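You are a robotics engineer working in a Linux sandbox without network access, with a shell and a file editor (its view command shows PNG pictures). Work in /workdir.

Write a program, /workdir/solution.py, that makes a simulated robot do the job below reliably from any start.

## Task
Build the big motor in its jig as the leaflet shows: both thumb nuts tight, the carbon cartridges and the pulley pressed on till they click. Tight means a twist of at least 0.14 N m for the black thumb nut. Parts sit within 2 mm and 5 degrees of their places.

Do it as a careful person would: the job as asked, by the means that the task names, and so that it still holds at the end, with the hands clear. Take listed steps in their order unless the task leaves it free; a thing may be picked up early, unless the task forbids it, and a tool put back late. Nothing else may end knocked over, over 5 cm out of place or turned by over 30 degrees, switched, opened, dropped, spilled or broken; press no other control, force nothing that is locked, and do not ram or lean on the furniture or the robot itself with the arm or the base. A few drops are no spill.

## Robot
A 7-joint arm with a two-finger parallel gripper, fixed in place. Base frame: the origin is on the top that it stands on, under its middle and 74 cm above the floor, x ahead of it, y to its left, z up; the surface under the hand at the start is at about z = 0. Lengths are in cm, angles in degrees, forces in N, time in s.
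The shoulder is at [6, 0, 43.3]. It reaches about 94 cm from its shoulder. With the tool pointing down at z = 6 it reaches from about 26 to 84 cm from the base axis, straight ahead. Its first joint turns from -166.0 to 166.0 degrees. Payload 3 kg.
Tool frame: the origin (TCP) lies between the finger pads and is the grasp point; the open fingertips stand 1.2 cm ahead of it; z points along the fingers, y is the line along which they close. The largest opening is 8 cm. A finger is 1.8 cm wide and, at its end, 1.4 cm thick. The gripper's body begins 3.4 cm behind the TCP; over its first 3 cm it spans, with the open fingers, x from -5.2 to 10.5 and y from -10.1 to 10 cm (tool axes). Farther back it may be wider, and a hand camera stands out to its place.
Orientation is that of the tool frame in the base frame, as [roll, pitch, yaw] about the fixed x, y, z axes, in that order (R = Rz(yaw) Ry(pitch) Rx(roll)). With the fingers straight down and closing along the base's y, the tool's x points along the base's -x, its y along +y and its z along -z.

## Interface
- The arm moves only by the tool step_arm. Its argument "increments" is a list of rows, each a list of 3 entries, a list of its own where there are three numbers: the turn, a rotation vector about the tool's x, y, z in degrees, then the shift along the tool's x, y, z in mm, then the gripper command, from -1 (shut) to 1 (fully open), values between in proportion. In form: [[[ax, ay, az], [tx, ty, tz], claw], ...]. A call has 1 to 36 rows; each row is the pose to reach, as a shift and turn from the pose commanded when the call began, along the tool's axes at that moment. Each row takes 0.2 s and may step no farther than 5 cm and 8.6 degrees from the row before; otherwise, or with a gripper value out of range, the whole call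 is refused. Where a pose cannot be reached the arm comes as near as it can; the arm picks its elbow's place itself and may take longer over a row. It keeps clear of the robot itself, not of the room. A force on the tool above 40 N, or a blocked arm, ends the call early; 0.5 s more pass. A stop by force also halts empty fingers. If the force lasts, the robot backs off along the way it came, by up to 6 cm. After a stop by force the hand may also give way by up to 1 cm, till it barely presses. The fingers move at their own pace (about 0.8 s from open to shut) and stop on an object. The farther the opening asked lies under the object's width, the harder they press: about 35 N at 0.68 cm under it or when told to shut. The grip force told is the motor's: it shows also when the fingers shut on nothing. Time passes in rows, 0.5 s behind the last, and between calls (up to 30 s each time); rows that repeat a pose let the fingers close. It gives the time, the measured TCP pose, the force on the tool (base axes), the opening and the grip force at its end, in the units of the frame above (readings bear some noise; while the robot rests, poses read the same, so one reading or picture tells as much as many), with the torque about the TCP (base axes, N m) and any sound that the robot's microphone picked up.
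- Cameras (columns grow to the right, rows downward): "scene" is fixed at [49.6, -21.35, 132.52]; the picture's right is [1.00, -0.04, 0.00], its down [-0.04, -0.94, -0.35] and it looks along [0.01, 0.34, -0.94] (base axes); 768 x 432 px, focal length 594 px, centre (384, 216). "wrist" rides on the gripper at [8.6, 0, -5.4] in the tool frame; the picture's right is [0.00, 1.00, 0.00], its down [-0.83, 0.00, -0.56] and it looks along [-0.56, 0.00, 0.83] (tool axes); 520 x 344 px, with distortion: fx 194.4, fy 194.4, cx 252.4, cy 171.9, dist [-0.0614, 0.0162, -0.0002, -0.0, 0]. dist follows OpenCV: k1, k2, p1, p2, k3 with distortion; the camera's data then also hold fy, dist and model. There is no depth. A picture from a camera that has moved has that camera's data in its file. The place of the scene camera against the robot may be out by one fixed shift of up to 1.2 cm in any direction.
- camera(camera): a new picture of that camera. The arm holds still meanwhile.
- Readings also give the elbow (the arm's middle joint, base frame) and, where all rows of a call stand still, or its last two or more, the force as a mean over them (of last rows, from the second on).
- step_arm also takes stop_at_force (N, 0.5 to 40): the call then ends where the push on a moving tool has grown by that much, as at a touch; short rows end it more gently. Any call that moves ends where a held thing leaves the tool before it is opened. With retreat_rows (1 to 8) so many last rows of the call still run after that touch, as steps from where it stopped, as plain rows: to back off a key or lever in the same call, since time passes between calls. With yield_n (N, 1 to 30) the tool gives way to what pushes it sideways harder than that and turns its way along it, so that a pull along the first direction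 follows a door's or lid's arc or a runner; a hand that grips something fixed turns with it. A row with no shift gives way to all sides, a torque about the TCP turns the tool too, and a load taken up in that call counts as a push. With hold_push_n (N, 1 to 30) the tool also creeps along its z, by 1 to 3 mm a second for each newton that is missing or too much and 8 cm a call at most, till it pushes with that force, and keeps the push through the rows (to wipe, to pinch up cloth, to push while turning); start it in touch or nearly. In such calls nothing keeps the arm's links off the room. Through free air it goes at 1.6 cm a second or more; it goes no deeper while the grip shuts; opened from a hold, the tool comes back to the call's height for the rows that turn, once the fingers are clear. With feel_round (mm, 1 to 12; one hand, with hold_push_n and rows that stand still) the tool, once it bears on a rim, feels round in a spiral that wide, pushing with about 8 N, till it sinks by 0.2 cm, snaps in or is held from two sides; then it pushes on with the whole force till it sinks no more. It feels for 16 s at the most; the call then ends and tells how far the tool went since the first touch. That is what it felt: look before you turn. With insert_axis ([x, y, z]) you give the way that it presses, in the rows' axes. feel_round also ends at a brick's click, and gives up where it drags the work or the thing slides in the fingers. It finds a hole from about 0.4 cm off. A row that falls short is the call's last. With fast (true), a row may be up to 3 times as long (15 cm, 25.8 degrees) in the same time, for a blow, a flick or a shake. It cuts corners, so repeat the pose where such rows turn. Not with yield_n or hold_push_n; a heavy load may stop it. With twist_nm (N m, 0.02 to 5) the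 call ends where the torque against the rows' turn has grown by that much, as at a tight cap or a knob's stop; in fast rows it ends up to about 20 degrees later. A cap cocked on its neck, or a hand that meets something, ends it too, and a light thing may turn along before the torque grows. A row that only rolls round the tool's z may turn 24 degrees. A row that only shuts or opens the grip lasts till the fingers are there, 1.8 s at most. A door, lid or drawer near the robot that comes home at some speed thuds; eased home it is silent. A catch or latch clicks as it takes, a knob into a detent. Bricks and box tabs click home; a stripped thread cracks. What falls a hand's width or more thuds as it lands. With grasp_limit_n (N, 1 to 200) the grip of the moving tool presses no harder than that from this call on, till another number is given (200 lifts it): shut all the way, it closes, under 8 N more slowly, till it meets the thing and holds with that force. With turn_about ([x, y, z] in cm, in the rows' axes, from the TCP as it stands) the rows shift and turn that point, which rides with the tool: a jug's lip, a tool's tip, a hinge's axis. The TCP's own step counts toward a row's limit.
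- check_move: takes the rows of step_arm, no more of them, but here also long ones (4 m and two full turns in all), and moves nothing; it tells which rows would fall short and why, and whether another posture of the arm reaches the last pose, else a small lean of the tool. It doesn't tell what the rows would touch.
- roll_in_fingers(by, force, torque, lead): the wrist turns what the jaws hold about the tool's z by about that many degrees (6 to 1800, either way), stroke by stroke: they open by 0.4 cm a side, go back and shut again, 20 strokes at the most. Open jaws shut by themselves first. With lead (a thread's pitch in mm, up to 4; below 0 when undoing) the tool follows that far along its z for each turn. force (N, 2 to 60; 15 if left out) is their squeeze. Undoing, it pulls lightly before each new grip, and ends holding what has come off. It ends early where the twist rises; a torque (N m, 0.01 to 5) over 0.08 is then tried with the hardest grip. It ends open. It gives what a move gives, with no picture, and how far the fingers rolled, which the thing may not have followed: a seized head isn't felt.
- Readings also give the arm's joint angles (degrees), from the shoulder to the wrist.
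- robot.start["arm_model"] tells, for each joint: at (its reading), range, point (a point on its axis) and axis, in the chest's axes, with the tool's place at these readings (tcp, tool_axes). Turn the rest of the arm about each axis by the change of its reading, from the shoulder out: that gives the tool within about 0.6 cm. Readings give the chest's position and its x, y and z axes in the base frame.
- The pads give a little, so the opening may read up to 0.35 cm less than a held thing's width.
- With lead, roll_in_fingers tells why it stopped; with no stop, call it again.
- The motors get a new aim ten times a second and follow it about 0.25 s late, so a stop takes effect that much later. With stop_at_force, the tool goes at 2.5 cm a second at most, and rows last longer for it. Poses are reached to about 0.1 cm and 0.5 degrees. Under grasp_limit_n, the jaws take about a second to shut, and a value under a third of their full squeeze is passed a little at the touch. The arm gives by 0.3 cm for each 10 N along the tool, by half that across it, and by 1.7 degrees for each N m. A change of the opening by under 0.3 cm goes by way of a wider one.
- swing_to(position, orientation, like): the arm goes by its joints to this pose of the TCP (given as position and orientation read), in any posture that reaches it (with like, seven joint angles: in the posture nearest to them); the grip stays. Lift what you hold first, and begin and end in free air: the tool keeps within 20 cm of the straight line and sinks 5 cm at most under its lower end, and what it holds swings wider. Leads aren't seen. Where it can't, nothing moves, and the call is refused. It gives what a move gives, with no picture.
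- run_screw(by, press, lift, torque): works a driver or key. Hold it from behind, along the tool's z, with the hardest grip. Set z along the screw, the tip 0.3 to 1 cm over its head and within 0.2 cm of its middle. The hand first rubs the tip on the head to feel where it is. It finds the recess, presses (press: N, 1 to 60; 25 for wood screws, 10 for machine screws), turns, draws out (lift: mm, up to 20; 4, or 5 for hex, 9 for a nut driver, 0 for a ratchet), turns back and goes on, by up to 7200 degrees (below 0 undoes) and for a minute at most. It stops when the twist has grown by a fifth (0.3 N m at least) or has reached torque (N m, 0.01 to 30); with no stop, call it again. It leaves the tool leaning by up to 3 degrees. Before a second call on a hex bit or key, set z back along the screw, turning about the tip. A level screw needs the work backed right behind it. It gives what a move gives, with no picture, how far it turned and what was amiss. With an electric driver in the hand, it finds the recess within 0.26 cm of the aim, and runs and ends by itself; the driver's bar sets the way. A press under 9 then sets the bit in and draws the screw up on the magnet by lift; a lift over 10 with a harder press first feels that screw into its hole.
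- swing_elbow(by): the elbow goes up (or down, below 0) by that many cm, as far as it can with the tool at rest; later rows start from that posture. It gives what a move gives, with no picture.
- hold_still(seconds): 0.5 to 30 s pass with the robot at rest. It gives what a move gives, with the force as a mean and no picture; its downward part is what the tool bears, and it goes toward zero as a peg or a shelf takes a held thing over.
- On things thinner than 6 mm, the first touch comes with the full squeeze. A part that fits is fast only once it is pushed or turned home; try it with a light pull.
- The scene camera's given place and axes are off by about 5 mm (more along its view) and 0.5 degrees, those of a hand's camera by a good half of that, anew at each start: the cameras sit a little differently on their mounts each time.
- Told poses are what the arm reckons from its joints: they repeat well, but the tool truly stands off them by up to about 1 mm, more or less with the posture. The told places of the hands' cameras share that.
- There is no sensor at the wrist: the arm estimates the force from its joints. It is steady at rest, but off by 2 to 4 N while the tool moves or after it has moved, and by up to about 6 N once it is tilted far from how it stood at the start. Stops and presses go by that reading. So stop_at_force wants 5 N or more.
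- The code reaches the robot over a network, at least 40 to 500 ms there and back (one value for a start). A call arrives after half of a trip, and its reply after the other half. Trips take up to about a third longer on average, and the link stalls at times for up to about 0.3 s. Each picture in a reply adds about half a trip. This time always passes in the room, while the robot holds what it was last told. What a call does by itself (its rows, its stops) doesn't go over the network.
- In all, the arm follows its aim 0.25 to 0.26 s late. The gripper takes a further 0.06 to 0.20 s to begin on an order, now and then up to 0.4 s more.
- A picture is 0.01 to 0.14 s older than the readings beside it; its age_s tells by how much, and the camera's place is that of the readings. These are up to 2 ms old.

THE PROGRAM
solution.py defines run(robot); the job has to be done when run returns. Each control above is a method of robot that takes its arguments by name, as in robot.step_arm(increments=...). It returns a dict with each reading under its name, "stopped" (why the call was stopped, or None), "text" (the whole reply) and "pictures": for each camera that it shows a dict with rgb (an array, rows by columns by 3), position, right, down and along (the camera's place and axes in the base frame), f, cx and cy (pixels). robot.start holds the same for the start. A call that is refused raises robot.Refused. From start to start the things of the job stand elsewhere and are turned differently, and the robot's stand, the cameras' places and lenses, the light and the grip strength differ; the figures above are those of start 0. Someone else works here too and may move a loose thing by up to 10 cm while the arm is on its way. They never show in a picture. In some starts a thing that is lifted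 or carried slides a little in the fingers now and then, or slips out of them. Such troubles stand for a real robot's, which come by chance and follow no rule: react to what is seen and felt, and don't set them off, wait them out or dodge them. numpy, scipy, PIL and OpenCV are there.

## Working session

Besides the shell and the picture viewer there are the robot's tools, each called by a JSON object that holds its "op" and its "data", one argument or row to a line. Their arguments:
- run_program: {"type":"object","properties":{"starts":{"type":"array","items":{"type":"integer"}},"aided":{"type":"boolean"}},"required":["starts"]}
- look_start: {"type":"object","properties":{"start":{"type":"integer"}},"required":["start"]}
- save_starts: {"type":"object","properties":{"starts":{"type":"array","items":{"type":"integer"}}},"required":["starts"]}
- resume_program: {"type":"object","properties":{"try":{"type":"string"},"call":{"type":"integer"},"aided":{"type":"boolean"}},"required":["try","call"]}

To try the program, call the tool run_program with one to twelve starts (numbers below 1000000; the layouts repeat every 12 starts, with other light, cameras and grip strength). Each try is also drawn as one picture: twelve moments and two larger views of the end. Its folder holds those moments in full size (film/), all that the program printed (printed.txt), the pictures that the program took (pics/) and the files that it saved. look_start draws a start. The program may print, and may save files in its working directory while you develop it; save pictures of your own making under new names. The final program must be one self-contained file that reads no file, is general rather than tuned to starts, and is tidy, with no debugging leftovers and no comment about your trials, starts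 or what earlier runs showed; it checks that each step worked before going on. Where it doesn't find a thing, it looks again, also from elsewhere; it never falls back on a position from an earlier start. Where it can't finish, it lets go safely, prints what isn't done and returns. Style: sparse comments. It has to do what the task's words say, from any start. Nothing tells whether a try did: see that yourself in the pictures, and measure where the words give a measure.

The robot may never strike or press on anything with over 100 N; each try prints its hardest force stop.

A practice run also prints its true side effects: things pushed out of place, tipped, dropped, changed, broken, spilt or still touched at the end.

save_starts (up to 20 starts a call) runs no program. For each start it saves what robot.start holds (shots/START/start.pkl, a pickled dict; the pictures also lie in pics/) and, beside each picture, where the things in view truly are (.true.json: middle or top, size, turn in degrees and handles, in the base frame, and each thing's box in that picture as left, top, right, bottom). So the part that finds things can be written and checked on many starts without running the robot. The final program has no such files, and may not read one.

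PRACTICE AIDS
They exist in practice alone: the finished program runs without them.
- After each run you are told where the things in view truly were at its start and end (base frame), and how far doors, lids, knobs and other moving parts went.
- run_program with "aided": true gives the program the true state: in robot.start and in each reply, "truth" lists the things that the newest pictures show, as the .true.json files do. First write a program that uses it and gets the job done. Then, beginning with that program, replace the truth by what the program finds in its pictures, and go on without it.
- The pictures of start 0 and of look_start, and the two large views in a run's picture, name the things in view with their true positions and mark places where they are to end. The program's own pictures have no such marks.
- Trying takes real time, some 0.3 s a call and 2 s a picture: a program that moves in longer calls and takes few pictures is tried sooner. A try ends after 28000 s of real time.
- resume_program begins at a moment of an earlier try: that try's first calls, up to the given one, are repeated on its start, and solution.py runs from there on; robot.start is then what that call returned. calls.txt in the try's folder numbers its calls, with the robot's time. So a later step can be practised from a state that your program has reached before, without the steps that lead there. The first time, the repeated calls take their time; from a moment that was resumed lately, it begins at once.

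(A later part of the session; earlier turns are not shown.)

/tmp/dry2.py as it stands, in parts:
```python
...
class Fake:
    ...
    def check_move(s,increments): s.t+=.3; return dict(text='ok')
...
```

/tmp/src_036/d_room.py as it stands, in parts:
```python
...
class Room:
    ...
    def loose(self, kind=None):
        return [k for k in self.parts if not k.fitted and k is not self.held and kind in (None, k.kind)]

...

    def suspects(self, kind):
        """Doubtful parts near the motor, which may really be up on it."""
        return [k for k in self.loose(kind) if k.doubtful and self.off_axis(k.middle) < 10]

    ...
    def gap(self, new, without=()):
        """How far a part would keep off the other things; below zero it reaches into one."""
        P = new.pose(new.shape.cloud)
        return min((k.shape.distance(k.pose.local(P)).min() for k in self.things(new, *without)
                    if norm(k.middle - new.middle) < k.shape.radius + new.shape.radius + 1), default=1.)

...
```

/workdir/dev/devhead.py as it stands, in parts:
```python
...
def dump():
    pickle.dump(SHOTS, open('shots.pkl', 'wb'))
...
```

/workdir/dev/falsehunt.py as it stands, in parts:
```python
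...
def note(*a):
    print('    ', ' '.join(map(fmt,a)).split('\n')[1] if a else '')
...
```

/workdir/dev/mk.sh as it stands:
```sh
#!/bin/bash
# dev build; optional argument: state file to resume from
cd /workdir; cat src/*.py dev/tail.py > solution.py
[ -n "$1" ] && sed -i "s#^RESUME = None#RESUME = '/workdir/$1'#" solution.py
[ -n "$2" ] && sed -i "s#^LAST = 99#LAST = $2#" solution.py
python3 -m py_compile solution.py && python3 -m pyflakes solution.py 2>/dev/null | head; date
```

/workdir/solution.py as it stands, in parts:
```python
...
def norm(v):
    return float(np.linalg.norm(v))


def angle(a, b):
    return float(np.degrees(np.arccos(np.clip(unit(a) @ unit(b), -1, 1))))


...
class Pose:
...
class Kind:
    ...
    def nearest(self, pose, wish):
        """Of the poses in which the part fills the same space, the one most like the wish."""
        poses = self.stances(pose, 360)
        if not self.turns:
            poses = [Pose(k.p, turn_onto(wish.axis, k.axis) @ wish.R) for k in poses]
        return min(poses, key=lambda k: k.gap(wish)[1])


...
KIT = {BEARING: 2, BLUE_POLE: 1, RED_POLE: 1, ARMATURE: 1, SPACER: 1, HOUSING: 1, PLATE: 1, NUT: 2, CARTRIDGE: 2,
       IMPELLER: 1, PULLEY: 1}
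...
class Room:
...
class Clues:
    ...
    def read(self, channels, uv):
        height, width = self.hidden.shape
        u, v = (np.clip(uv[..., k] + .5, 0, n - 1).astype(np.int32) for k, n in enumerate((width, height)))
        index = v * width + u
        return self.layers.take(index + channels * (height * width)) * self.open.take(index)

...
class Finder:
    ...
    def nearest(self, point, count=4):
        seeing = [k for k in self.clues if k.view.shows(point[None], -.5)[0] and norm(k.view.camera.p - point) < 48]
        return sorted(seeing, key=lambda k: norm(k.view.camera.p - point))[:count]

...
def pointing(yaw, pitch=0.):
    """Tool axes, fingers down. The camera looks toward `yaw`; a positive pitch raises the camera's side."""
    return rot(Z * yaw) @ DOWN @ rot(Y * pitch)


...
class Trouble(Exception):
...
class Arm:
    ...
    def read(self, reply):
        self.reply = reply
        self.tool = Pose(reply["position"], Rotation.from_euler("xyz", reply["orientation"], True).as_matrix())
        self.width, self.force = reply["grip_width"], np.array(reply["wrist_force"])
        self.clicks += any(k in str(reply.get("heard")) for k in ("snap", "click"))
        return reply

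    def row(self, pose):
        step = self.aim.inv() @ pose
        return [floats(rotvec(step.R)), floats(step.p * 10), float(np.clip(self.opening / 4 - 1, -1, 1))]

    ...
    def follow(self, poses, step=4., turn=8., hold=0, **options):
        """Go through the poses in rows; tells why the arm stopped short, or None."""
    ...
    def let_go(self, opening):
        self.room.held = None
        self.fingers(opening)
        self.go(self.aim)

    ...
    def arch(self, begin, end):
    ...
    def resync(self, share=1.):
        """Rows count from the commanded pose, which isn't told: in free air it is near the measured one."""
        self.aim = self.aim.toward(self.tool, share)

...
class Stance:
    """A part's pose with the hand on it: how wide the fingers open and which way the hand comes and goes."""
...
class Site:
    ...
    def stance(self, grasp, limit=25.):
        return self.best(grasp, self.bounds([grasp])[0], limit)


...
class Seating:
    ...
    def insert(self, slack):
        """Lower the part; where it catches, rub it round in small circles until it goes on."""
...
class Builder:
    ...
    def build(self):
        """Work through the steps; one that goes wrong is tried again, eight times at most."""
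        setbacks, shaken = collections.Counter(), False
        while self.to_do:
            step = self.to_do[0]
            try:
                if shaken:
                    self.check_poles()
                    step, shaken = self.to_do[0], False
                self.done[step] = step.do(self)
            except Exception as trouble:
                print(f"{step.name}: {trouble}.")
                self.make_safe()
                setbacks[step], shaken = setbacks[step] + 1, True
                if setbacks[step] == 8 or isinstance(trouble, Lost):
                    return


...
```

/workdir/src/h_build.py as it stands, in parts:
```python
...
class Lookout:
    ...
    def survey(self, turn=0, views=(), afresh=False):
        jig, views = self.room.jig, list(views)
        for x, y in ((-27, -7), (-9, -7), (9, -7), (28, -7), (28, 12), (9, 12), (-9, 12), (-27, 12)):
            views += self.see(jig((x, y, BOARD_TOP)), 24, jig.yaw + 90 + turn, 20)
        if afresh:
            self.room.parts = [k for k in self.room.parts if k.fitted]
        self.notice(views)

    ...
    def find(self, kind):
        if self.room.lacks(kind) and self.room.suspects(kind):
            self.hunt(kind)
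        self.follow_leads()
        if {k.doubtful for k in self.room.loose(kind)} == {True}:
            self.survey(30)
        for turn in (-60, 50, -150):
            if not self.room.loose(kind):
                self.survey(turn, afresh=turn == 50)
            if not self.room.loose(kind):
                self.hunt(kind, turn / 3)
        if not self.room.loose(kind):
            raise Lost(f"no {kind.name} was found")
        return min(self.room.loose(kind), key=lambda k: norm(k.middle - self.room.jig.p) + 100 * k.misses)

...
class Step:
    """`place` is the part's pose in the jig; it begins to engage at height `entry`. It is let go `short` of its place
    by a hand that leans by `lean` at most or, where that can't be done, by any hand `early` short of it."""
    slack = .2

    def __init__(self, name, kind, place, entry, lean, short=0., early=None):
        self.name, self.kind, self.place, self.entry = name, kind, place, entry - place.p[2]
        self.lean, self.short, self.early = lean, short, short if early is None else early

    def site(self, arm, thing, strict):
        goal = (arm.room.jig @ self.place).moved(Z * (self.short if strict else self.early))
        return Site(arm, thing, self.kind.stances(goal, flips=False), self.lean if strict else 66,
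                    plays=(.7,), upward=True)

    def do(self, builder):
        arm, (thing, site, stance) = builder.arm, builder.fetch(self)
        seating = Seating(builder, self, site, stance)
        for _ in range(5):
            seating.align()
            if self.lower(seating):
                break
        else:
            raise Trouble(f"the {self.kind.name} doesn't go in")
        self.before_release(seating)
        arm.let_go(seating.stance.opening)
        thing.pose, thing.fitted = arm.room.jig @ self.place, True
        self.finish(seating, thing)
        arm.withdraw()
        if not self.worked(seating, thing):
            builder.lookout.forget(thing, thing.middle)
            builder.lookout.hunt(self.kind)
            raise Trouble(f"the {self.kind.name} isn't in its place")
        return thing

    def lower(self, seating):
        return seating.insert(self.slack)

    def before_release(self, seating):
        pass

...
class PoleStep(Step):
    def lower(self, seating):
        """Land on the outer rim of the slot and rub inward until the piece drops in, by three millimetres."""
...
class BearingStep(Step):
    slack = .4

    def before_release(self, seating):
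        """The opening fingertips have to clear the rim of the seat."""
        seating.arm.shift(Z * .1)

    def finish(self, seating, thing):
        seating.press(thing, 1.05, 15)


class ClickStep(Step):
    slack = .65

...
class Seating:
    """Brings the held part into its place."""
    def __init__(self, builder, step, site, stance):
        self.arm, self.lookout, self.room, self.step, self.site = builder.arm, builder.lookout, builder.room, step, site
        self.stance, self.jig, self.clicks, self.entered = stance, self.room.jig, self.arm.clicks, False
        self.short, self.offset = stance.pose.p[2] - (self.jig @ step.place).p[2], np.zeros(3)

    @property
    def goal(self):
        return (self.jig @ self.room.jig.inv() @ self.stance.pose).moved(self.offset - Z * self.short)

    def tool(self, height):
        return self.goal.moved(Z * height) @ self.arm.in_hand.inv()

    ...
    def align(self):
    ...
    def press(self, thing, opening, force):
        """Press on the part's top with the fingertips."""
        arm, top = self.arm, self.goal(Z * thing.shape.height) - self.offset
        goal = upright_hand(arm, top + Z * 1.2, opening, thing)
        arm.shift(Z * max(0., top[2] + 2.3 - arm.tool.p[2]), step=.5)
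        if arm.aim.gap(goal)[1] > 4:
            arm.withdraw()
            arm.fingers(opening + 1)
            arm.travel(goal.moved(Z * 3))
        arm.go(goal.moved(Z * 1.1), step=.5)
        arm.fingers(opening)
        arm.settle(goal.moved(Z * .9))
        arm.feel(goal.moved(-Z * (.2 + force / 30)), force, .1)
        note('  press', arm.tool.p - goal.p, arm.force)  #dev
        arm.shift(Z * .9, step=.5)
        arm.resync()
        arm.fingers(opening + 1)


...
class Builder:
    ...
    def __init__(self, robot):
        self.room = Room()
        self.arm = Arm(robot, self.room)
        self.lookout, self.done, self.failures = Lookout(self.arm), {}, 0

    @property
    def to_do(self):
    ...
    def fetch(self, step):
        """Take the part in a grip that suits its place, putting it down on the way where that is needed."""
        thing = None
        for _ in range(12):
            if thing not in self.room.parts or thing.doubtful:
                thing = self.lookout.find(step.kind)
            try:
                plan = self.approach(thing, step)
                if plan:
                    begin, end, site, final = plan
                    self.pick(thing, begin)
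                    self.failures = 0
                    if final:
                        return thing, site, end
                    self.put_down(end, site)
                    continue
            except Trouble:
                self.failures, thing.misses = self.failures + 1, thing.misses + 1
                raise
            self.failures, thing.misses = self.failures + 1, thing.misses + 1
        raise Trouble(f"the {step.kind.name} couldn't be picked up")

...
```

```bash
cd /workdir && grep -H -A3 "^  press \[" runs/0[23][3567]_start*/log.txt | awk '/press/ {gsub(/\]/,"",$5); if ($5>0.13 && $5<0.6) print}' | cut -c1-150 | head -20; grep -h "STEP 0" -A32 runs/03[56]_start*/log.txt | grep "verify" | cut -c1-120 | head -12
```

```text
runs/025_start77/log.txt: press [-0.04 -0.01 0.20 [1.40 -1.70 -0.10] #22
runs/025_start81/log.txt: press [-0.03 -0.01 0.28 [-1.40 -0.60 2.80] #22
runs/027_start92/log.txt: press [-0.01 0.05 0.31 [1.30 -0.20 0.10] #22
runs/027_start94/log.txt: press [0.04 -0.03 0.39 [0.10 0.00 2.00] #22
runs/033_start106/log.txt: press [-0.01 0.03 0.14 [-0.70 0.30 3.60] #64
runs/035_start114/log.txt: press [0.09 0.03 0.25 [0.30 -1.40 0.80] #87
runs/036_start131/log.txt: press [0.02 0.02 0.30 [0.70 -0.80 3.10] #22
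 verify 108 [-0.00 0.02 0.02] 0.60 [-0.05 -0.04 0.27] 0.60 [-0.02 0.01 0.81] 0.38 q [0.00 0.00] #23
 verify 95 [-0.00 0.01 -0.01] 0.64 [-0.06 -0.04 0.28] 0.60 [-0.02 0.00 0.77] 0.42 q [0.00 0.00] #23
 verify 95 [0.01 0.01 -0.00] 0.60 [-0.06 -0.04 0.28] 0.57 [-0.01 -0.00 0.78] 0.41 q [0.00 0.00] #23
 verify 108 [0.01 0.00 0.01] 0.61 [-0.04 -0.05 0.27] 0.60 [-0.01 0.00 0.79] 0.39 q [0.00 0.00] #23
 verify 106 [0.01 0.01 0.00] 0.68 [-0.04 -0.04 0.27] 0.66 [0.01 -0.03 0.78] 0.45 q [0.00 0.00] #23
 verify 103 [-0.02 -0.05 0.02] 0.50 [-0.05 0.02 0.32] 0.53 [-0.01 -0.03 0.81] 0.35 q [0.00 0.00] #23
 verify 101 [0.01 0.01 -0.00] 0.67 [-0.04 -0.05 0.28] 0.64 [0.00 -0.02 0.77] 0.40 q [0.00 0.00] #23
 verify 104 [0.01 0.01 0.01] 0.56 [-0.05 -0.04 0.30] 0.56 [-0.01 -0.00 0.78] 0.40 q [0.00 0.00] #23
 verify 102 [0.01 0.00 0.00] 0.63 [-0.06 0.01 0.31] 0.61 [-0.01 0.03 0.75] 0.44 q [0.00 0.00] #23
 verify 102 [0.00 -0.05 0.00] 0.58 [-0.05 0.02 0.28] 0.53 [0.03 0.01 0.85] 0.45 q [0.00 0.00] #23
 verify 111 [0.02 0.01 0.03] 0.58 [-0.03 -0.05 0.30] 0.57 [0.02 -0.00 0.83] 0.34 q [0.00 0.00] #23
 verify 103 [0.01 0.00 0.00] 0.57 [-0.04 -0.04 0.29] 0.55 [-0.02 0.01 0.79] 0.39 q [0.00 0.00] #23
```

```bash
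cd /workdir && python3 - <<'E'
def edit(f,pairs):
    s=open(f).read()
    for a,b in pairs:
        assert s.count(a)==1,(a,s.count(a))
        s=s.replace(a,b)
    open(f,'w').write(s)
edit('src/d_room.py',[("""    def suspects(self, kind):""","""    def has_lost(self, kind):
        return sum(k.kind is kind for k in self.parts) < KIT[kind]

    def suspects(self, kind):""")])
edit('src/h_build.py',[
("""            if not self.room.loose(kind):
                self.survey(turn, afresh=turn == 50)
            if not self.room.loose(kind):
                self.hunt""","""            if self.room.has_lost(kind):
                self.survey(turn, afresh=turn == 50)
            if self.room.has_lost(kind):
                self.hunt"""),
("""    slack = .2

""","""    slack, tilt = .2, 6

"""),
("""    def do(self, builder):
        arm, (thing, site, stance) = builder.arm, builder.fetch(self)
        seating = Seating(builder, self, site, stance)
        for _ in range(5):
            seating.align()
            if self.lower(seating):
                break
        else:
            raise Trouble(f"the {self.kind.name} doesn't go in")
        self.before_release(seating)
        arm.let_go(seating.stance.opening)
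        thing.pose, thing.fitted = arm.room.jig @ self.place, True
""","""    def fallen_in(self, room):
        \"\"\"A loose part that lies in this place already, or None.\"\"\"
        place = room.jig @ self.place
        for thing in room.loose(self.kind):
            off, turn = thing.middle - place(thing.shape.middle), self.kind.nearest(thing.pose, place).gap(place)[1]
            if norm(off[:2]) < .3 and -.3 < off[2] < self.slack + .2 and turn < self.tilt:
                return thing
        return None

    def put_in(self, seating):
        for _ in range(5):
            seating.align()
            if self.lower(seating):
                self.before_release(seating)
                return seating.arm.let_go(seating.stance.opening)
        raise Trouble(f"the {self.kind.name} doesn't go in")

    def do(self, builder):
        arm, (thing, site, stance) = builder.arm, builder.fetch(self)
        seating = Seating(builder, self, site, stance)
        if arm.room.held:
            self.put_in(seating)
        thing.pose, thing.fitted = arm.room.jig @ self.place, True
"""),
("""    slack = .4

""","""    slack, tilt = .25, 20

"""),
("""        seating.press(thing, 1.05, 15)
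""","""        seating.press(thing, 1.05, 15)

    def worked(self, seating, thing):
        return -.2 < seating.felt_top < .5 and super().worked(seating, thing)
"""),
("""(self.jig @ step.place).p[2], np.zeros(3)
""","""(self.jig @ step.place).p[2], np.zeros(3)
        self.felt_top = None
"""),
("        if arm.aim.gap(goal)[1] > 4:\n","        if arm.aim.gap(goal)[0] > 4 or arm.aim.gap(goal)[1] > 4:\n"),
("""        note('  press', arm.tool.p - goal.p, arm.force)  #dev
""","""        self.felt_top = arm.tool.p[2] - goal.p[2]
        note('  press', arm.tool.p - goal.p, arm.force)  #dev
"""),
("""        self.lookout, self.done, self.failures = Lookout(self.arm), {}, 0
""","""        self.lookout, self.done, self.failures = Lookout(self.arm), {}, 0
        self.left_lying = collections.Counter()
"""),
("""        \"\"\"Take the part in a grip that suits its place, putting it down on the way where that is needed.\"\"\"
        thing = None
        for _ in range(12):
            if thing not in self.room.parts or thing.doubtful:
                thing = self.lookout.find(step.kind)
""","""        \"\"\"Take the part in a grip that suits its place, putting it down on the way where that is needed.
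        One that has fallen into its place is left there, unless that has proved wrong again and again.\"\"\"
        thing = None
        for _ in range(12):
            if thing not in self.room.parts or thing.doubtful:
                thing = self.lookout.find(step.kind)
            fallen = step.fallen_in(self.room)
            if fallen and self.left_lying[step] < 3:
                note(' fallen in', fallen.middle, angle(fallen.pose.axis, Z))  #dev
                self.left_lying[step], self.failures, fallen.misses = self.left_lying[step] + 1, 0, 0
                return fallen, None, Stance(self.room.jig @ step.place, None, 0., Z, 0.)
"""),
])
E
dev/mk.sh "" 4; grep -n "^LAST\|^RESUME\|^AUDIT" solution.py
```

```text
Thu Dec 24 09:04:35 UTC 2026
2710:AUDIT = False
2724:RESUME = None
2725:LAST = 4
```

{"op": "run_program", "data": {
  "starts": [135,137]
}}

```text
start 135: the program ran to its end; ended at 387 s after 228 calls; force stops 0; side effects: none; picture: runs/038_start135/film.png
truly, at the start (base frame, cm): red pole piece middle [38.0, 7.4, 2.1], turned 147.0 degrees; blue pole piece middle [32.8, 30.1, 3.9], turned 62.0 degrees; ball bearing middle [38.5, 16.0, 3.0], turned 0.0 degrees; ball bearing middle [63.5, 16.0, 3.0], turned 0.0 degrees; armature middle [16.6, 31.0, 7.3], turned 44.0 degrees; steel motor housing middle [40.8, 34.7, 4.8], turned 82.0 degrees; brass spacer middle [23.4, 9.9, 0.8], turned 98.0 degrees; motor end plate middle [78.7, 37.7, 2.5], turned 46.0 degrees; white impeller middle [86.6, 23.2, 2.7], turned 145.0 degrees; black thumb nut middle [71.9, 19.0, 2.5], turned 42.0 degrees; black thumb nut middle [85.0, 13.2, 2.5], turned -2.0 degrees; carbon cartridge middle [50.4, 15.2, 3.3], turned 155.0 degrees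; carbon cartridge middle [80.1, 22.8, 3.3], turned 96.0 degrees; brass pulley middle [50.7, 7.6, 0.7], turned 43.0 degrees; leaflet middle [42.3, 54.9, 13.3], turned 0.0 degrees; big motor board middle [51.0, 27.5, 2.6], turned 0.0 degrees
truly, at the end (base frame, cm): blue pole piece middle [51.1, 18.9, 4.9], turned 1.0 degrees; ball bearing middle [38.5, 16.0, 3.0], turned 0.0 degrees; armature middle [51.1, 20.5, 7.5], turned 0.0 degrees; steel motor housing middle [40.8, 34.7, 4.8], turned 82.0 degrees; brass spacer middle [51.1, 20.4, 8.6], turned 118.0 degrees; motor end plate middle [78.7, 37.7, 2.5], turned 46.0 degrees; white impeller middle [86.6, 23.2, 2.7], turned 145.0 degrees; black thumb nut middle [71.9, 19.0, 2.5], turned 42.0 degrees; black thumb nut middle [85.0, 13.2, 2.5], turned -2.0 degrees; carbon cartridge middle [50.4, 15.2, 3.3], turned 155.0 degrees; carbon cartridge middle [80.1, 22.8, 3.3], turned 96.0 degrees; brass pulley middle [50.7, 7.6, 0.7], turned 43.0 degrees; motor end bell middle [51.0, 20.4, 6.2], turned 0.0 degrees; big motor board middle [51.0, 27.5, 2.6], turned 0.0 degrees; leaflet middle [42.3, 54.9, 13.3], turned 0.0 degrees
The motor is built.

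start 137: the program ran to its end; ended at 344 s after 202 calls; force stops 0; side effects: none; picture: runs/038_start137/film.png
truly, at the start (base frame, cm): red pole piece middle [23.4, 25.8, 3.9], turned 45.0 degrees; blue pole piece middle [43.4, 39.1, 3.9], turned 117.0 degrees; ball bearing middle [38.5, 21.0, 3.0], turned 0.0 degrees; ball bearing middle [63.5, 21.0, 3.0], turned 0.0 degrees; armature middle [27.0, 16.9, 7.3], turned 72.0 degrees; steel motor housing middle [21.9, 37.0, 4.8], turned 98.0 degrees; brass spacer middle [51.9, 19.3, 2.6], turned 164.0 degrees; motor end plate middle [73.0, 30.4, 2.5], turned -93.0 degrees; white impeller middle [86.9, 20.5, 2.7], turned -168.0 degrees; black thumb nut middle [56.5, 39.9, 2.5], turned 61.0 degrees; black thumb nut middle [56.2, 34.5, 2.5], turned -4.0 degrees; carbon cartridge middle [49.2, 44.8, 3.3], turned 46.0 degrees; carbon cartridge middle [47.4, 37.2, 3.3], turned 138.0 degrees; brass pulley middle [56.2, 16.8, 2.5], turned 71.0 degrees; leaflet middle [41.4, 60.3, 13.3], turned 1.0 degrees; motor end bell middle [51.0, 25.5, 6.2], turned 0.0 degrees
truly, at the end (base frame, cm): blue pole piece middle [51.0, 23.9, 4.9], turned 0.0 degrees; ball bearing middle [38.5, 21.0, 3.0], turned 0.0 degrees; armature middle [51.0, 25.5, 7.5], turned 101.0 degrees; steel motor housing middle [21.9, 37.0, 4.8], turned 98.0 degrees; brass spacer middle [51.0, 25.5, 8.6], turned -167.0 degrees; motor end plate middle [73.0, 30.4, 2.5], turned -93.0 degrees; white impeller middle [86.9, 20.5, 2.7], turned -168.0 degrees; black thumb nut middle [56.5, 39.9, 2.5], turned 61.0 degrees; black thumb nut middle [56.2, 34.5, 2.5], turned -4.0 degrees; carbon cartridge middle [49.2, 44.8, 3.3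], turned 46.0 degrees; carbon cartridge middle [47.4, 37.2, 3.3], turned 138.0 degrees; brass pulley middle [56.2, 16.8, 2.5], turned 71.0 degrees; motor end bell middle [51.0, 25.5, 6.2], turned 0.0 degrees; big motor board middle [51.0, 32.5, 2.6], turned 0.0 degrees; leaflet middle [41.4, 60.3, 13.3], turned 1.0 degrees
The motor is built.
```

```bash
cd /workdir && ls runs/038_start135/state* runs/038_start137/state*; grep STEP runs/038_start135/log.txt | cut -c1-70; sed -n 165,235p runs/037_start135/calls.txt | awk '{printf "%s %s %s; ", $1,$2,$4}'; echo; sed -n 185,200p runs/038_start135/calls.txt | awk '{printf "%s %s %s; ", $1,$2,$4}'
sed -i 's|a.aim, a.opening, a.squeeze, a.lens = Pose(\*s\[.aim.\]), s\[.opening.\], s\[.squeeze.\], Pose(\*s\[.lens.\])|&\n                if max(a.aim.gap(a.tool)) > 1: a.aim = a.tool|' dev/tail.py; grep -n "a.aim" dev/tail.py
```

```text
runs/038_start135/state120.pkl
runs/038_start135/state158.pkl
runs/038_start135/state187.pkl
runs/038_start135/state46.pkl
runs/038_start135/state87.pkl
runs/038_start137/state114.pkl
runs/038_start137/state144.pkl
runs/038_start137/state174.pkl
runs/038_start137/state46.pkl
runs/038_start137/state85.pkl
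STEP 0 lower bearing call 46 t 56.90 cpu 28.07 MB 260 [50, 12, 13, 148
STEP 1 blue pole piece call 87 t 138.40 cpu 38.20 MB 260 [17, 22, 7, 1
STEP 2 red pole piece call 120 t 193.80 cpu 45.97 MB 260 [18, 21, 4, 1
STEP 3 armature call 158 t 257.30 cpu 53.57 MB 260 [3, 24, 20, 135, -2
STEP 4 spacer call 187 t 308.70 cpu 63.65 MB 260 [-23, 31, 42, 134, -4
165 272.3 step_arm; 166 273.3 step_arm; 167 274.3 step_arm; 168 277.5 step_arm; 169 277.5 camera; 170 280.6 step_arm; 171 281.6 step_arm; 172 282.6 step_arm; 173 283.6 step_arm; 174 284.6 step_arm; 175 285.6 step_arm; 176 289.7 step_arm; 177 289.8 camera; 178 293.5 step_arm; 179 294.3 step_arm; 180 295.5 step_arm; 181 296.3 step_arm; 182 298.3 step_arm; 183 298.4 camera; 184 298.7 check_move; 185 301.9 step_arm; 186 302.0 camera; 187 313.5 step_arm; 188 314.5 step_arm; 189 314.6 camera; 190 314.9 check_move; 191 315.1 check_move; 192 315.2 check_move; 193 315.2 check_move; 194 315.3 check_move; 195 315.4 check_move; 196 315.5 check_move; 197 315.6 check_move; 198 315.7 check_move; 199 315.9 check_move; 200 315.9 check_move; 201 316.1 check_move; 202 316.1 check_move; 203 316.3 check_move; 204 316.4 check_move; 205 316.5 check_move; 206 316.6 check_move; 207 316.7 check_move; 208 316.8 check_move; 209 316.9 check_move; 210 317.0 check_move; 211 317.1 check_move; 212 317.2 check_move; 213 317.4 check_move; 214 317.4 check_move; 215 317.6 check_move; 216 317.6 check_move; 217 324.6 step_arm; 218 326.9 step_arm; 219 328.0 step_arm; 220 329.0 step_arm; 221 330.6 step_arm; 222 334.8 step_arm; 223 336.8 swing_to; 224 341.3 step_arm; 225 342.9 step_arm; 226 344.1 step_arm; 227 345.1 step_arm; 228 346.6 step_arm; 229 346.7 camera; 230 346.9 check_move; 231 353.4 step_arm; 232 353.4 camera; 233 353.7 camera; 234 354.0 check_move; 235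 354.1 check_move; 
185 307.1 step_arm; 186 308.7 step_arm; 187 308.7 camera; 188 309.3 check_move; 189 312.3 step_arm; 190 312.4 camera; 191 323.5 step_arm; 192 324.5 step_arm; 193 324.6 camera; 194 326.7 step_arm; 195 329.1 step_arm; 196 331.1 step_arm; 197 332.3 step_arm; 198 337.3 step_arm; 199 337.4 camera; 200 338.9 step_arm; 95:                a.aim, a.opening, a.squeeze, a.lens = Pose(*s['aim']), s['opening'], s['squeeze'], Pose(*s['lens'])
96:                if max(a.aim.gap(a.tool)) > 1: a.aim = a.tool
```

```bash
cd /workdir && dev/mk.sh runs/038_start135/state187.pkl 4 && sed -i 's/setbacks\[step\] == 8/setbacks[step] == 2/' solution.py
```

```text
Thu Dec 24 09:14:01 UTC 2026
```

{"op": "resume_program", "data": {
  "try": "runs/037_start135",
  "call": 188
}}

```text
start 135: the program ran to its end; ended at 407 s after 44 calls; force stops 0; side effects: none; picture: runs/039_start135/film.png
truly, at the start (base frame, cm): red pole piece middle [38.0, 7.4, 2.1], turned 147.0 degrees; blue pole piece middle [32.8, 30.1, 3.9], turned 62.0 degrees; ball bearing middle [38.5, 16.0, 3.0], turned 0.0 degrees; ball bearing middle [63.5, 16.0, 3.0], turned 0.0 degrees; armature middle [16.6, 31.0, 7.3], turned 44.0 degrees; steel motor housing middle [40.8, 34.7, 4.8], turned 82.0 degrees; brass spacer middle [23.4, 9.9, 0.8], turned 98.0 degrees; motor end plate middle [78.7, 37.7, 2.5], turned 46.0 degrees; white impeller middle [86.6, 23.2, 2.7], turned 145.0 degrees; black thumb nut middle [71.9, 19.0, 2.5], turned 42.0 degrees; black thumb nut middle [85.0, 13.2, 2.5], turned -2.0 degrees; carbon cartridge middle [50.4, 15.2, 3.3], turned 155.0 degrees; carbon cartridge middle [80.1, 22.8, 3.3], turned 96.0 degrees; brass pulley middle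 [50.7, 7.6, 0.7], turned 43.0 degrees; leaflet middle [42.3, 54.9, 13.3], turned 0.0 degrees; big motor board middle [51.0, 27.5, 2.6], turned 0.0 degrees
truly, at the end (base frame, cm): blue pole piece middle [51.1, 18.9, 4.9], turned 2.0 degrees; ball bearing middle [38.5, 16.0, 3.0], turned 0.0 degrees; armature middle [51.0, 20.5, 7.5], turned 2.0 degrees; steel motor housing middle [40.8, 34.7, 4.8], turned 82.0 degrees; brass spacer middle [15.4, 6.4, 0.8], turned 99.0 degrees; motor end plate middle [78.7, 37.7, 2.5], turned 46.0 degrees; white impeller middle [86.6, 23.2, 2.7], turned 145.0 degrees; black thumb nut middle [71.9, 19.0, 2.5], turned 42.0 degrees; black thumb nut middle [85.0, 13.2, 2.5], turned -2.0 degrees; carbon cartridge middle [50.4, 15.2, 3.3], turned 155.0 degrees; carbon cartridge middle [80.1, 22.8, 3.3], turned 96.0 degrees; brass pulley middle [50.7, 7.6, 0.7], turned 43.0 degrees; motor end bell middle [51.0, 20.5, 6.2], turned 0.0 degrees
spacer: the arm didn't get there (out of reach).
spacer: the arm didn't get there (out of reach).
Not done: spacer
```

```bash
cd /workdir && cut -c1-420 runs/039_start135/log.txt; grep step_arm runs/039_start135/moves.txt | cut -c1-170
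```

```text
STEP 4 spacer call 188 t 315.60 cpu 0.83 MB 105 [-53, 45, 30, 159, 38, 26, 5] #-1
 gone brass spacer [23.42 9.84 0.78] -0.45 1.00 #0
 found brass spacer [15.31 6.41 0.77] 0.00 0.78 #0
 exam [-0.25 0.16 -0.01] tilt 0.01 q 0.79 h 0.76 0.76 59 last [0.00 -0.00 -0.00] #1
  study 0.69 0.67 0.69 0.68 False 2 #2
 exam [0.16 0.00 0.02] tilt 0.00 q 0.70 h 0.69 0.72 44 last [0.01 0.03 0.00] #2
 plan False w 1.28 ov 1.28 lean 42.00 6.01 lean 42.00 4.29 [60.02 6.92 -0.03] #2
  short 6.27 0.63 out of reach, approached as far as the arm can: row 27 (row 27: the arm would meet the robot's body; short by 2.2 cm and 0.0 degrees) [-32.0, 26.5, 37.4, 168.4, -27.8, 37.7, 28.3] #2
  short 6.32 0.41 out of reach, approached as far as the arm can: row 7 (row 7: the arm would meet the robot's body; short by 0.4 cm and 0.0 degrees) [-33.0, 26.5, 38.1, 168.5, -28.8, 37.8, 28.5] #2
  swung [-33.00 26.50 38.10 168.50 -28.80 37.80 28.50] [30.7, -12.8, 0.5, 144.3, 0.2, 48.6, -45.3] (0.05424641806331318, 0.2592324468393849)  #2
  short 6.36 0.49 out of reach, approached as far as the arm can: row 19 (row 19: the arm would meet the robot's body; short by 0.4 cm and 0.0 degrees) [21.7, 18.0, 2.5, 169.4, 15.4, 35.0, -1.3] #2
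TROUBLE the arm didn't get there (out of reach) 358.50 out of reach, approached as far as the arm can: row 19 (row 19: the arm would meet the robot's body; short by 0.4 cm and 0.0 degrees) [21.7, 18.0, 2.5, 169.4, 15.4, 35.0, -1.3] #2
STEP 4 spacer call 210 t 363.80 cpu 3.61 MB 178 [22, 4, 1, 170, 10, 54, 5] #2
 exam [-0.11 0.07 -0.01] tilt 0.02 q 0.72 h 0.82 0.81 50 last [-0.00 -0.00 0.00] #3
  study 0.74 0.72 0.70 0.71 False 2 #4
 exam [0.32 -0.23 0.07] tilt 0.01 q 0.73 h 0.74 0.72 59 last [-0.01 -0.01 0.00] #4
 plan False w 1.28 ov 1.28 lean 42.00 6.15 lean 42.00 4.29 [60.02 6.92 -0.03] #4
  short 5.49 1.53 out of reach, approached as far as the arm can: row 36 (row 36: the arm would meet the robot's body; short by 1.5 cm and 2.0 degrees) [-8.0, 22.2, 18.9, 168.9, 2.0, 32.7, 10.6] #4
  short 5.64 1.88 out of reach, approached as far as the arm can: row 8 (row 8: the arm would meet the robot's body; short by 1.6 cm and 2.0 degrees) [-7.8, 21.9, 19.0, 169.0, 1.9, 33.2, 11.1] #4
  swung [-7.80 21.90 19.00 169.00 1.90 33.20 11.10] [27.7, -12.8, 0.8, 144.3, 0.0, 48.5, -45.4] (0.057924345532730466, 0.4506776779400349)  #4
  short 5.61 1.85 out of reach, approached as far as the arm can: row 21 (row 21: the arm would meet the robot's body; short by 1.6 cm and 2.0 degrees) [17.2, 20.5, 2.6, 168.4, 22.3, 34.9, -2.6] #4
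TROUBLE the arm didn't get there (out of reach) 397.80 out of reach, approached as far as the arm can: row 21 (row 21: the arm would meet the robot's body; short by 1.6 cm and 2.0 degrees) [17.2, 20.5, 2.6, 168.4, 22.3, 34.9, -2.6] #4
END call 231 cpu 5.69 MB 182 #4
190 step_arm 36 {} 323.8 [24.76, 12.97, 12.0] [-179.8, -27.1, -115.7] [0.1, 0.4, -0.9] 7.99 [-26.0, 23.7, 53.1, 162.9, -56.1, 42.9, 19.2] None
191 step_arm 2 {} 324.8 [24.71, 13.0, 7.77] [-179.8, -27.1, -115.6] [0.1, 0.6, -0.8] 7.99 [-16.9, 33.9, 40.8, 158.0, -68.1, 42.7, 27.9] None
194 step_arm 29 {} 332.2 [20.46, 4.25, 6.19] [-179.9, 45.3, -20.3] [2.0, -0.6, -1.8] 7.99 [-77.1, 56.6, 42.6, 158.1, -60.9, 52.0, -123.3] None
197 step_arm 4 {} 334.4 [24.26, 0.95, 8.25] [-179.9, 39.9, -30.4] [1.2, -0.9, -1.7] 7.99 [-86.7, 50.4, 48.4, 159.3, -56.3, 48.7, -124.3] None
199 step_arm 30 {} 342.0 [17.78, 6.99, 10.37] [-179.7, -42.5, -170.5] [1.2, 0.2, -0.9] 2.25 [-32.0, 26.5, 37.4, 168.4, -27.8, 37.7, 28.3] None
200 step_arm 11 {} 344.0 [17.76, 6.98, 10.42] [180.0, -42.3, -169.7] [2.5, -1.5, -2.0] 2.25 [-33.0, 26.5, 38.1, 168.5, -28.8, 37.8, 28.5] None
201 step_arm 3 {} 345.2 [17.76, 7.06, 12.97] [180.0, -42.1, -169.8] [1.0, -0.4, -2.1] 2.25 [-42.2, 19.8, 50.6, 171.2, -20.7, 41.4, 23.6] None
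202 step_arm 2 {} 346.2 [17.78, 7.06, 16.52] [-177.1, -47.6, -171.7] [1.8, -1.0, -1.8] 2.25 [-50.4, 11.4, 66.1, 169.9, -6.0, 53.4, 16.0] None
203 step_arm 2 {} 347.8 [17.69, 7.06, 16.49] [-177.1, -47.7, -171.8] [1.5, -1.8, -1.8] 7.99 [-50.3, 11.5, 66.0, 169.9, -6.1, 53.4, 16.1] None
204 step_arm 15 {} 352.0 [31.28, 15.35, 37.52] [165.5, 1.8, -164.0] [0.1, -0.7, -0.1] 2.23 [-14.0, -57.0, 37.4, 166.1, 48.1, 72.5, -26.2] None
206 step_arm 23 {} 358.5 [17.73, 7.12, 10.46] [-179.6, -42.3, -170.5] [1.2, 0.0, -1.4] 2.23 [21.7, 18.0, 2.5, 169.4, 15.4, 35.0, -1.3] None
207 step_arm 5 {} 360.1 [17.73, 7.13, 10.48] [-179.6, -42.2, -170.4] [1.2, -0.2, -1.5] 2.23 [21.8, 17.8, 2.5, 169.5, 15.4, 34.9, -1.3] None
208 step_arm 3 {} 361.2 [17.72, 7.09, 12.94] [-179.6, -42.1, -170.4] [1.0, -1.0, -3.4] 2.23 [22.0, 10.6, 1.8, 171.5, 13.8, 40.0, 0.2] None
209 step_arm 2 {} 362.2 [17.73, 7.05, 16.52] [-176.5, -47.7, -172.7] [1.3, -0.4, -2.6] 2.23 [22.2, 4.1, 0.6, 169.8, 9.8, 53.7, 4.6] None
210 step_arm 2 {} 363.8 [17.74, 7.08, 16.5] [-176.5, -47.7, -172.6] [1.4, -0.6, -1.9] 7.99 [22.2, 4.2, 0.6, 169.7, 9.8, 53.8, 4.6] None
212 step_arm 22 {} 369.0 [22.47, 2.32, 6.69] [-179.4, 45.2, -29.0] [2.3, -1.0, -1.3] 7.99 [-23.5, 30.5, 14.1, 161.4, 14.7, 32.4, -174.9] None
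215 step_arm 8 {} 371.9 [20.14, 6.88, 6.64] [179.9, 39.8, 5.4] [0.9, 0.1, -2.1] 7.99 [-1.6, 29.0, 13.9, 164.7, -4.2, 26.6, -168.0] None
217 step_arm 36 {} 381.2 [18.07, 6.39, 9.65] [-179.2, -43.4, 179.4] [1.8, -0.8, -1.2] 2.3 [-8.0, 22.2, 18.9, 168.9, 2.0, 32.7, 10.6] None
218 step_arm 11 {} 383.4 [17.96, 6.4, 9.8] [-178.7, -43.6, 179.0] [0.9, -0.9, -1.6] 2.3 [-7.8, 21.9, 19.0, 169.0, 1.9, 33.2, 11.1] None
219 step_arm 3 {} 384.6 [17.92, 6.4, 12.23] [-178.7, -43.4, 179.0] [1.9, -0.7, -2.4] 2.3 [-9.9, 14.5, 23.0, 171.1, 6.1, 38.2, 8.8] None
220 step_arm 2 {} 385.6 [17.92, 6.43, 16.59] [-174.5, -48.2, 176.0] [1.2, -0.9, -1.7] 2.3 [-9.8, 4.4, 25.8, 170.2, 10.1, 53.8, 8.7] None
221 step_arm 2 {} 387.2 [17.94, 6.43, 16.57] [-174.7, -48.6, 176.4] [1.0, -0.4, -1.6] 7.99 [-9.8, 4.8, 25.7, 169.9, 9.7, 54.1, 8.7] None
222 step_arm 15 {} 391.2 [31.87, 14.02, 37.54] [160.7, -1.3, -172.2] [0.6, -0.1, -1.2] 2.32 [1.5, -48.1, 17.6, 167.7, 36.7, 63.6, -12.2] None
224 step_arm 24 {} 397.8 [17.84, 6.63, 9.76] [-179.0, -43.6, 178.8] [0.8, -0.9, -1.1] 2.32 [17.2, 20.5, 2.6, 168.4, 22.3, 34.9, -2.6] None
225 step_arm 5 {} 399.4 [17.84, 6.64, 9.77] [-179.0, -43.5, 178.8] [1.0, -1.1, -1.2] 2.32 [17.2, 20.4, 2.6, 168.5, 22.3, 34.9, -2.6] None
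226 step_arm 3 {} 400.6 [17.8, 6.64, 12.25] [-179.0, -43.4, 178.9] [0.9, -0.6, -2.6] 2.32 [17.8, 13.1, 1.5, 170.8, 20.0, 39.7, -0.4] None
227 step_arm 2 {} 401.6 [17.78, 6.6, 16.77] [-172.8, -49.9, 174.2] [1.0, -1.1, -1.8] 2.32 [18.6, 4.9, -1.0, 169.1, 13.0, 56.1, 7.6] None
228 step_arm 2 {} 403.1 [17.76, 6.59, 16.74] [-172.8, -50.0, 174.2] [1.4, -0.7, -1.7] 7.99 [18.5, 5.0, -1.0, 169.0, 13.0, 56.2, 7.6] None
229 step_arm 3 {} 404.4 [17.74, 6.59, 19.19] [-172.8, -50.0, 174.2] [2.0, -1.1, -2.0] 7.99 [18.2, -1.7, -1.3, 170.1, 11.7, 61.6, 9.1] None
230 step_arm 3 {} 405.6 [17.79, 6.6, 28.71] [-172.9, -49.7, 174.3] [1.6, -1.2, -1.4] 7.99 [18.5, -25.0, -3.3, 170.0, 8.3, 84.3, 14.0] None
231 step_arm 2 {} 406.5 [17.79, 6.61, 28.7] [-172.9, -50.0, 174.2] [1.8, -1.1, -1.6] 7.99 [18.5, -24.6, -3.3, 169.8, 8.3, 84.4, 13.9] None
```

```bash
cd /workdir && cat src/*.py | grep -v '#dev$' > solution.py && cat >> solution.py <<'E'

import pickle
def run(robot):
    room = Room(); arm = Arm(robot, room); out = []
    arm.follow(arm.arch(arm.aim, Pose((36, 8, 16), pointing(0))), hold=2); arm.resync()
    for y in (6.4,):
      for az in (0, 35, -35, 60, -60):
        for camera, lean in ((0, 0), (0, 15), (0, 28), (1, 0), (1, 20), (1, 35), (1, 45), (1, 52), (2, 0)):
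            if abs(az) > 0 and lean in (15, 20): continue
            for z in (1.5, 5., 9., 13.):
                if abs(az) > 0 and z in (5., 13.): continue
                R = pointing(az + 90) if camera == 2 else pointing(az, lean) if camera == 0 else pointing(az + 180, -lean)
                x0 = 34 if camera == 2 or camera == 1 and lean < 30 else 26
                poses = [Pose((x, y, z), R) for x in np.arange(x0, x0 - 13.6, -.5)]
                path = arm.arch(arm.aim, poses[0])[:-1]
                path = path[::-1][::max(1, -(-len(path) // 7))][::-1]
                try: text = robot.check_move(increments=[arm.row(k) for k in path + poses])["text"]
                except robot.Refused as e: text = 'REFUSED ' + str(e)
                out.append((az, camera, lean, z, len(path), [(k.p, k.R) for k in poses], text))
    pickle.dump(out, open('probe.pkl', 'wb'))
    print(out[0][-1][:900]); print(len(out))
E
python3 - <<'E'
import sys; sys.path.insert(0,'/workdir')
import solution as s
for c,l in ((0,28),(1,45)):
    R=s.pointing(0,l) if c==0 else s.pointing(180,-l)
    print(c,l,'axis',R[:,2].round(2),'x',R[:,0].round(2))
E
```

```text
0 28 axis [-0.47  0.   -0.88] x [-0.88  0.    0.47]
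1 45 axis [-0.71  0.   -0.71] x [ 0.71 -0.   -0.71]
```

```bash
cd /workdir && sed -i 's/for camera, lean in ((0, 0), (0, 15), (0, 28), (1, 0), (1, 20), (1, 35), (1, 45), (1, 52), (2, 0)):/for camera, lean in ((1, 0), (1, 15), (1, 28), (0, 0), (0, 20), (0, 35), (0, 45), (0, 52), (2, 0)):/; s/x0 = 34 if camera == 2 or camera == 1 and lean < 30 else 26/x0 = 33 if camera == 2 or camera == 0 and lean < 30 or az else 27/; s/np.arange(x0, x0 - 13.6, -.5)/np.linspace(x0, 13 if x0 < 30 or az else 18, 28)/' solution.py && cp solution.py dev/probe_stand.py && tail -20 solution.py | head -12
```

```text
import pickle
def run(robot):
    room = Room(); arm = Arm(robot, room); out = []
    arm.follow(arm.arch(arm.aim, Pose((36, 8, 16), pointing(0))), hold=2); arm.resync()
    for y in (6.4,):
      for az in (0, 35, -35, 60, -60):
        for camera, lean in ((1, 0), (1, 15), (1, 28), (0, 0), (0, 20), (0, 35), (0, 45), (0, 52), (2, 0)):
            if abs(az) > 0 and lean in (15, 20): continue
            for z in (1.5, 5., 9., 13.):
                if abs(az) > 0 and z in (5., 13.): continue
                R = pointing(az + 90) if camera == 2 else pointing(az, lean) if camera == 0 else pointing(az + 180, -lean)
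                x0 = 33 if camera == 2 or camera == 0 and lean < 30 or az else 27
```

{"op": "run_program", "data": {
  "starts": [135]
}}

```text
start 135: the program ran to its end; ended at 11 s after 93 calls; force stops 0; side effects: none; picture: runs/040_start135/film.png
truly, at the start (base frame, cm): red pole piece middle [38.0, 7.4, 2.1], turned 147.0 degrees; blue pole piece middle [32.8, 30.1, 3.9], turned 62.0 degrees; ball bearing middle [38.5, 16.0, 3.0], turned 0.0 degrees; ball bearing middle [63.5, 16.0, 3.0], turned 0.0 degrees; armature middle [16.6, 31.0, 7.3], turned 44.0 degrees; steel motor housing middle [40.8, 34.7, 4.8], turned 82.0 degrees; brass spacer middle [23.4, 9.9, 0.8], turned 98.0 degrees; motor end plate middle [78.7, 37.7, 2.5], turned 46.0 degrees; white impeller middle [86.6, 23.2, 2.7], turned 145.0 degrees; black thumb nut middle [71.9, 19.0, 2.5], turned 42.0 degrees; black thumb nut middle [85.0, 13.2, 2.5], turned -2.0 degrees; carbon cartridge middle [50.4, 15.2, 3.3], turned 155.0 degrees; carbon cartridge middle [80.1, 22.8, 3.3], turned 96.0 degrees; brass pulley middle [50.7, 7.6, 0.7], turned 43.0 degrees; leaflet middle [42.3, 54.9, 13.3], turned 0.0 degrees; big motor board middle [51.0, 27.5, 2.6], turned 0.0 degrees
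truly, at the end (base frame, cm): red pole piece middle [38.0, 7.4, 2.1], turned 147.0 degrees; blue pole piece middle [32.8, 30.1, 3.9], turned 62.0 degrees; ball bearing middle [38.5, 16.0, 3.0], turned 0.0 degrees; ball bearing middle [63.5, 16.0, 3.0], turned 0.0 degrees; armature middle [16.6, 31.0, 7.3], turned 44.0 degrees; steel motor housing middle [40.8, 34.7, 4.8], turned 82.0 degrees; brass spacer middle [23.4, 9.9, 0.8], turned 98.0 degrees; motor end plate middle [78.7, 37.7, 2.5], turned 46.0 degrees; white impeller middle [86.6, 23.2, 2.7], turned 145.0 degrees; black thumb nut middle [71.9, 19.0, 2.5], turned 42.0 degrees; black thumb nut middle [85.0, 13.2, 2.5], turned -2.0 degrees; carbon cartridge middle [50.4, 15.2, 3.3], turned 155.0 degrees; carbon cartridge middle [80.1, 22.8, 3.3], turned 96.0 degrees; brass pulley middle [50.7, 7.6, 0.7], turned 43.0 degrees; motor end bell middle [51.0, 20.5, 6.2], turned 0.0 degrees; big motor board middle [51.0, 27.5, 2.6], turned 0.0 degrees
would fall short: row 21, 22, 23, 24, 25, 26, 27, 28, 29, 30, 31, 32, 33, 34 (row 21: the arm would meet the robot's body; short by 0.3 cm and 0.0 degrees; no clear posture reaches the last pose from here)
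92
```

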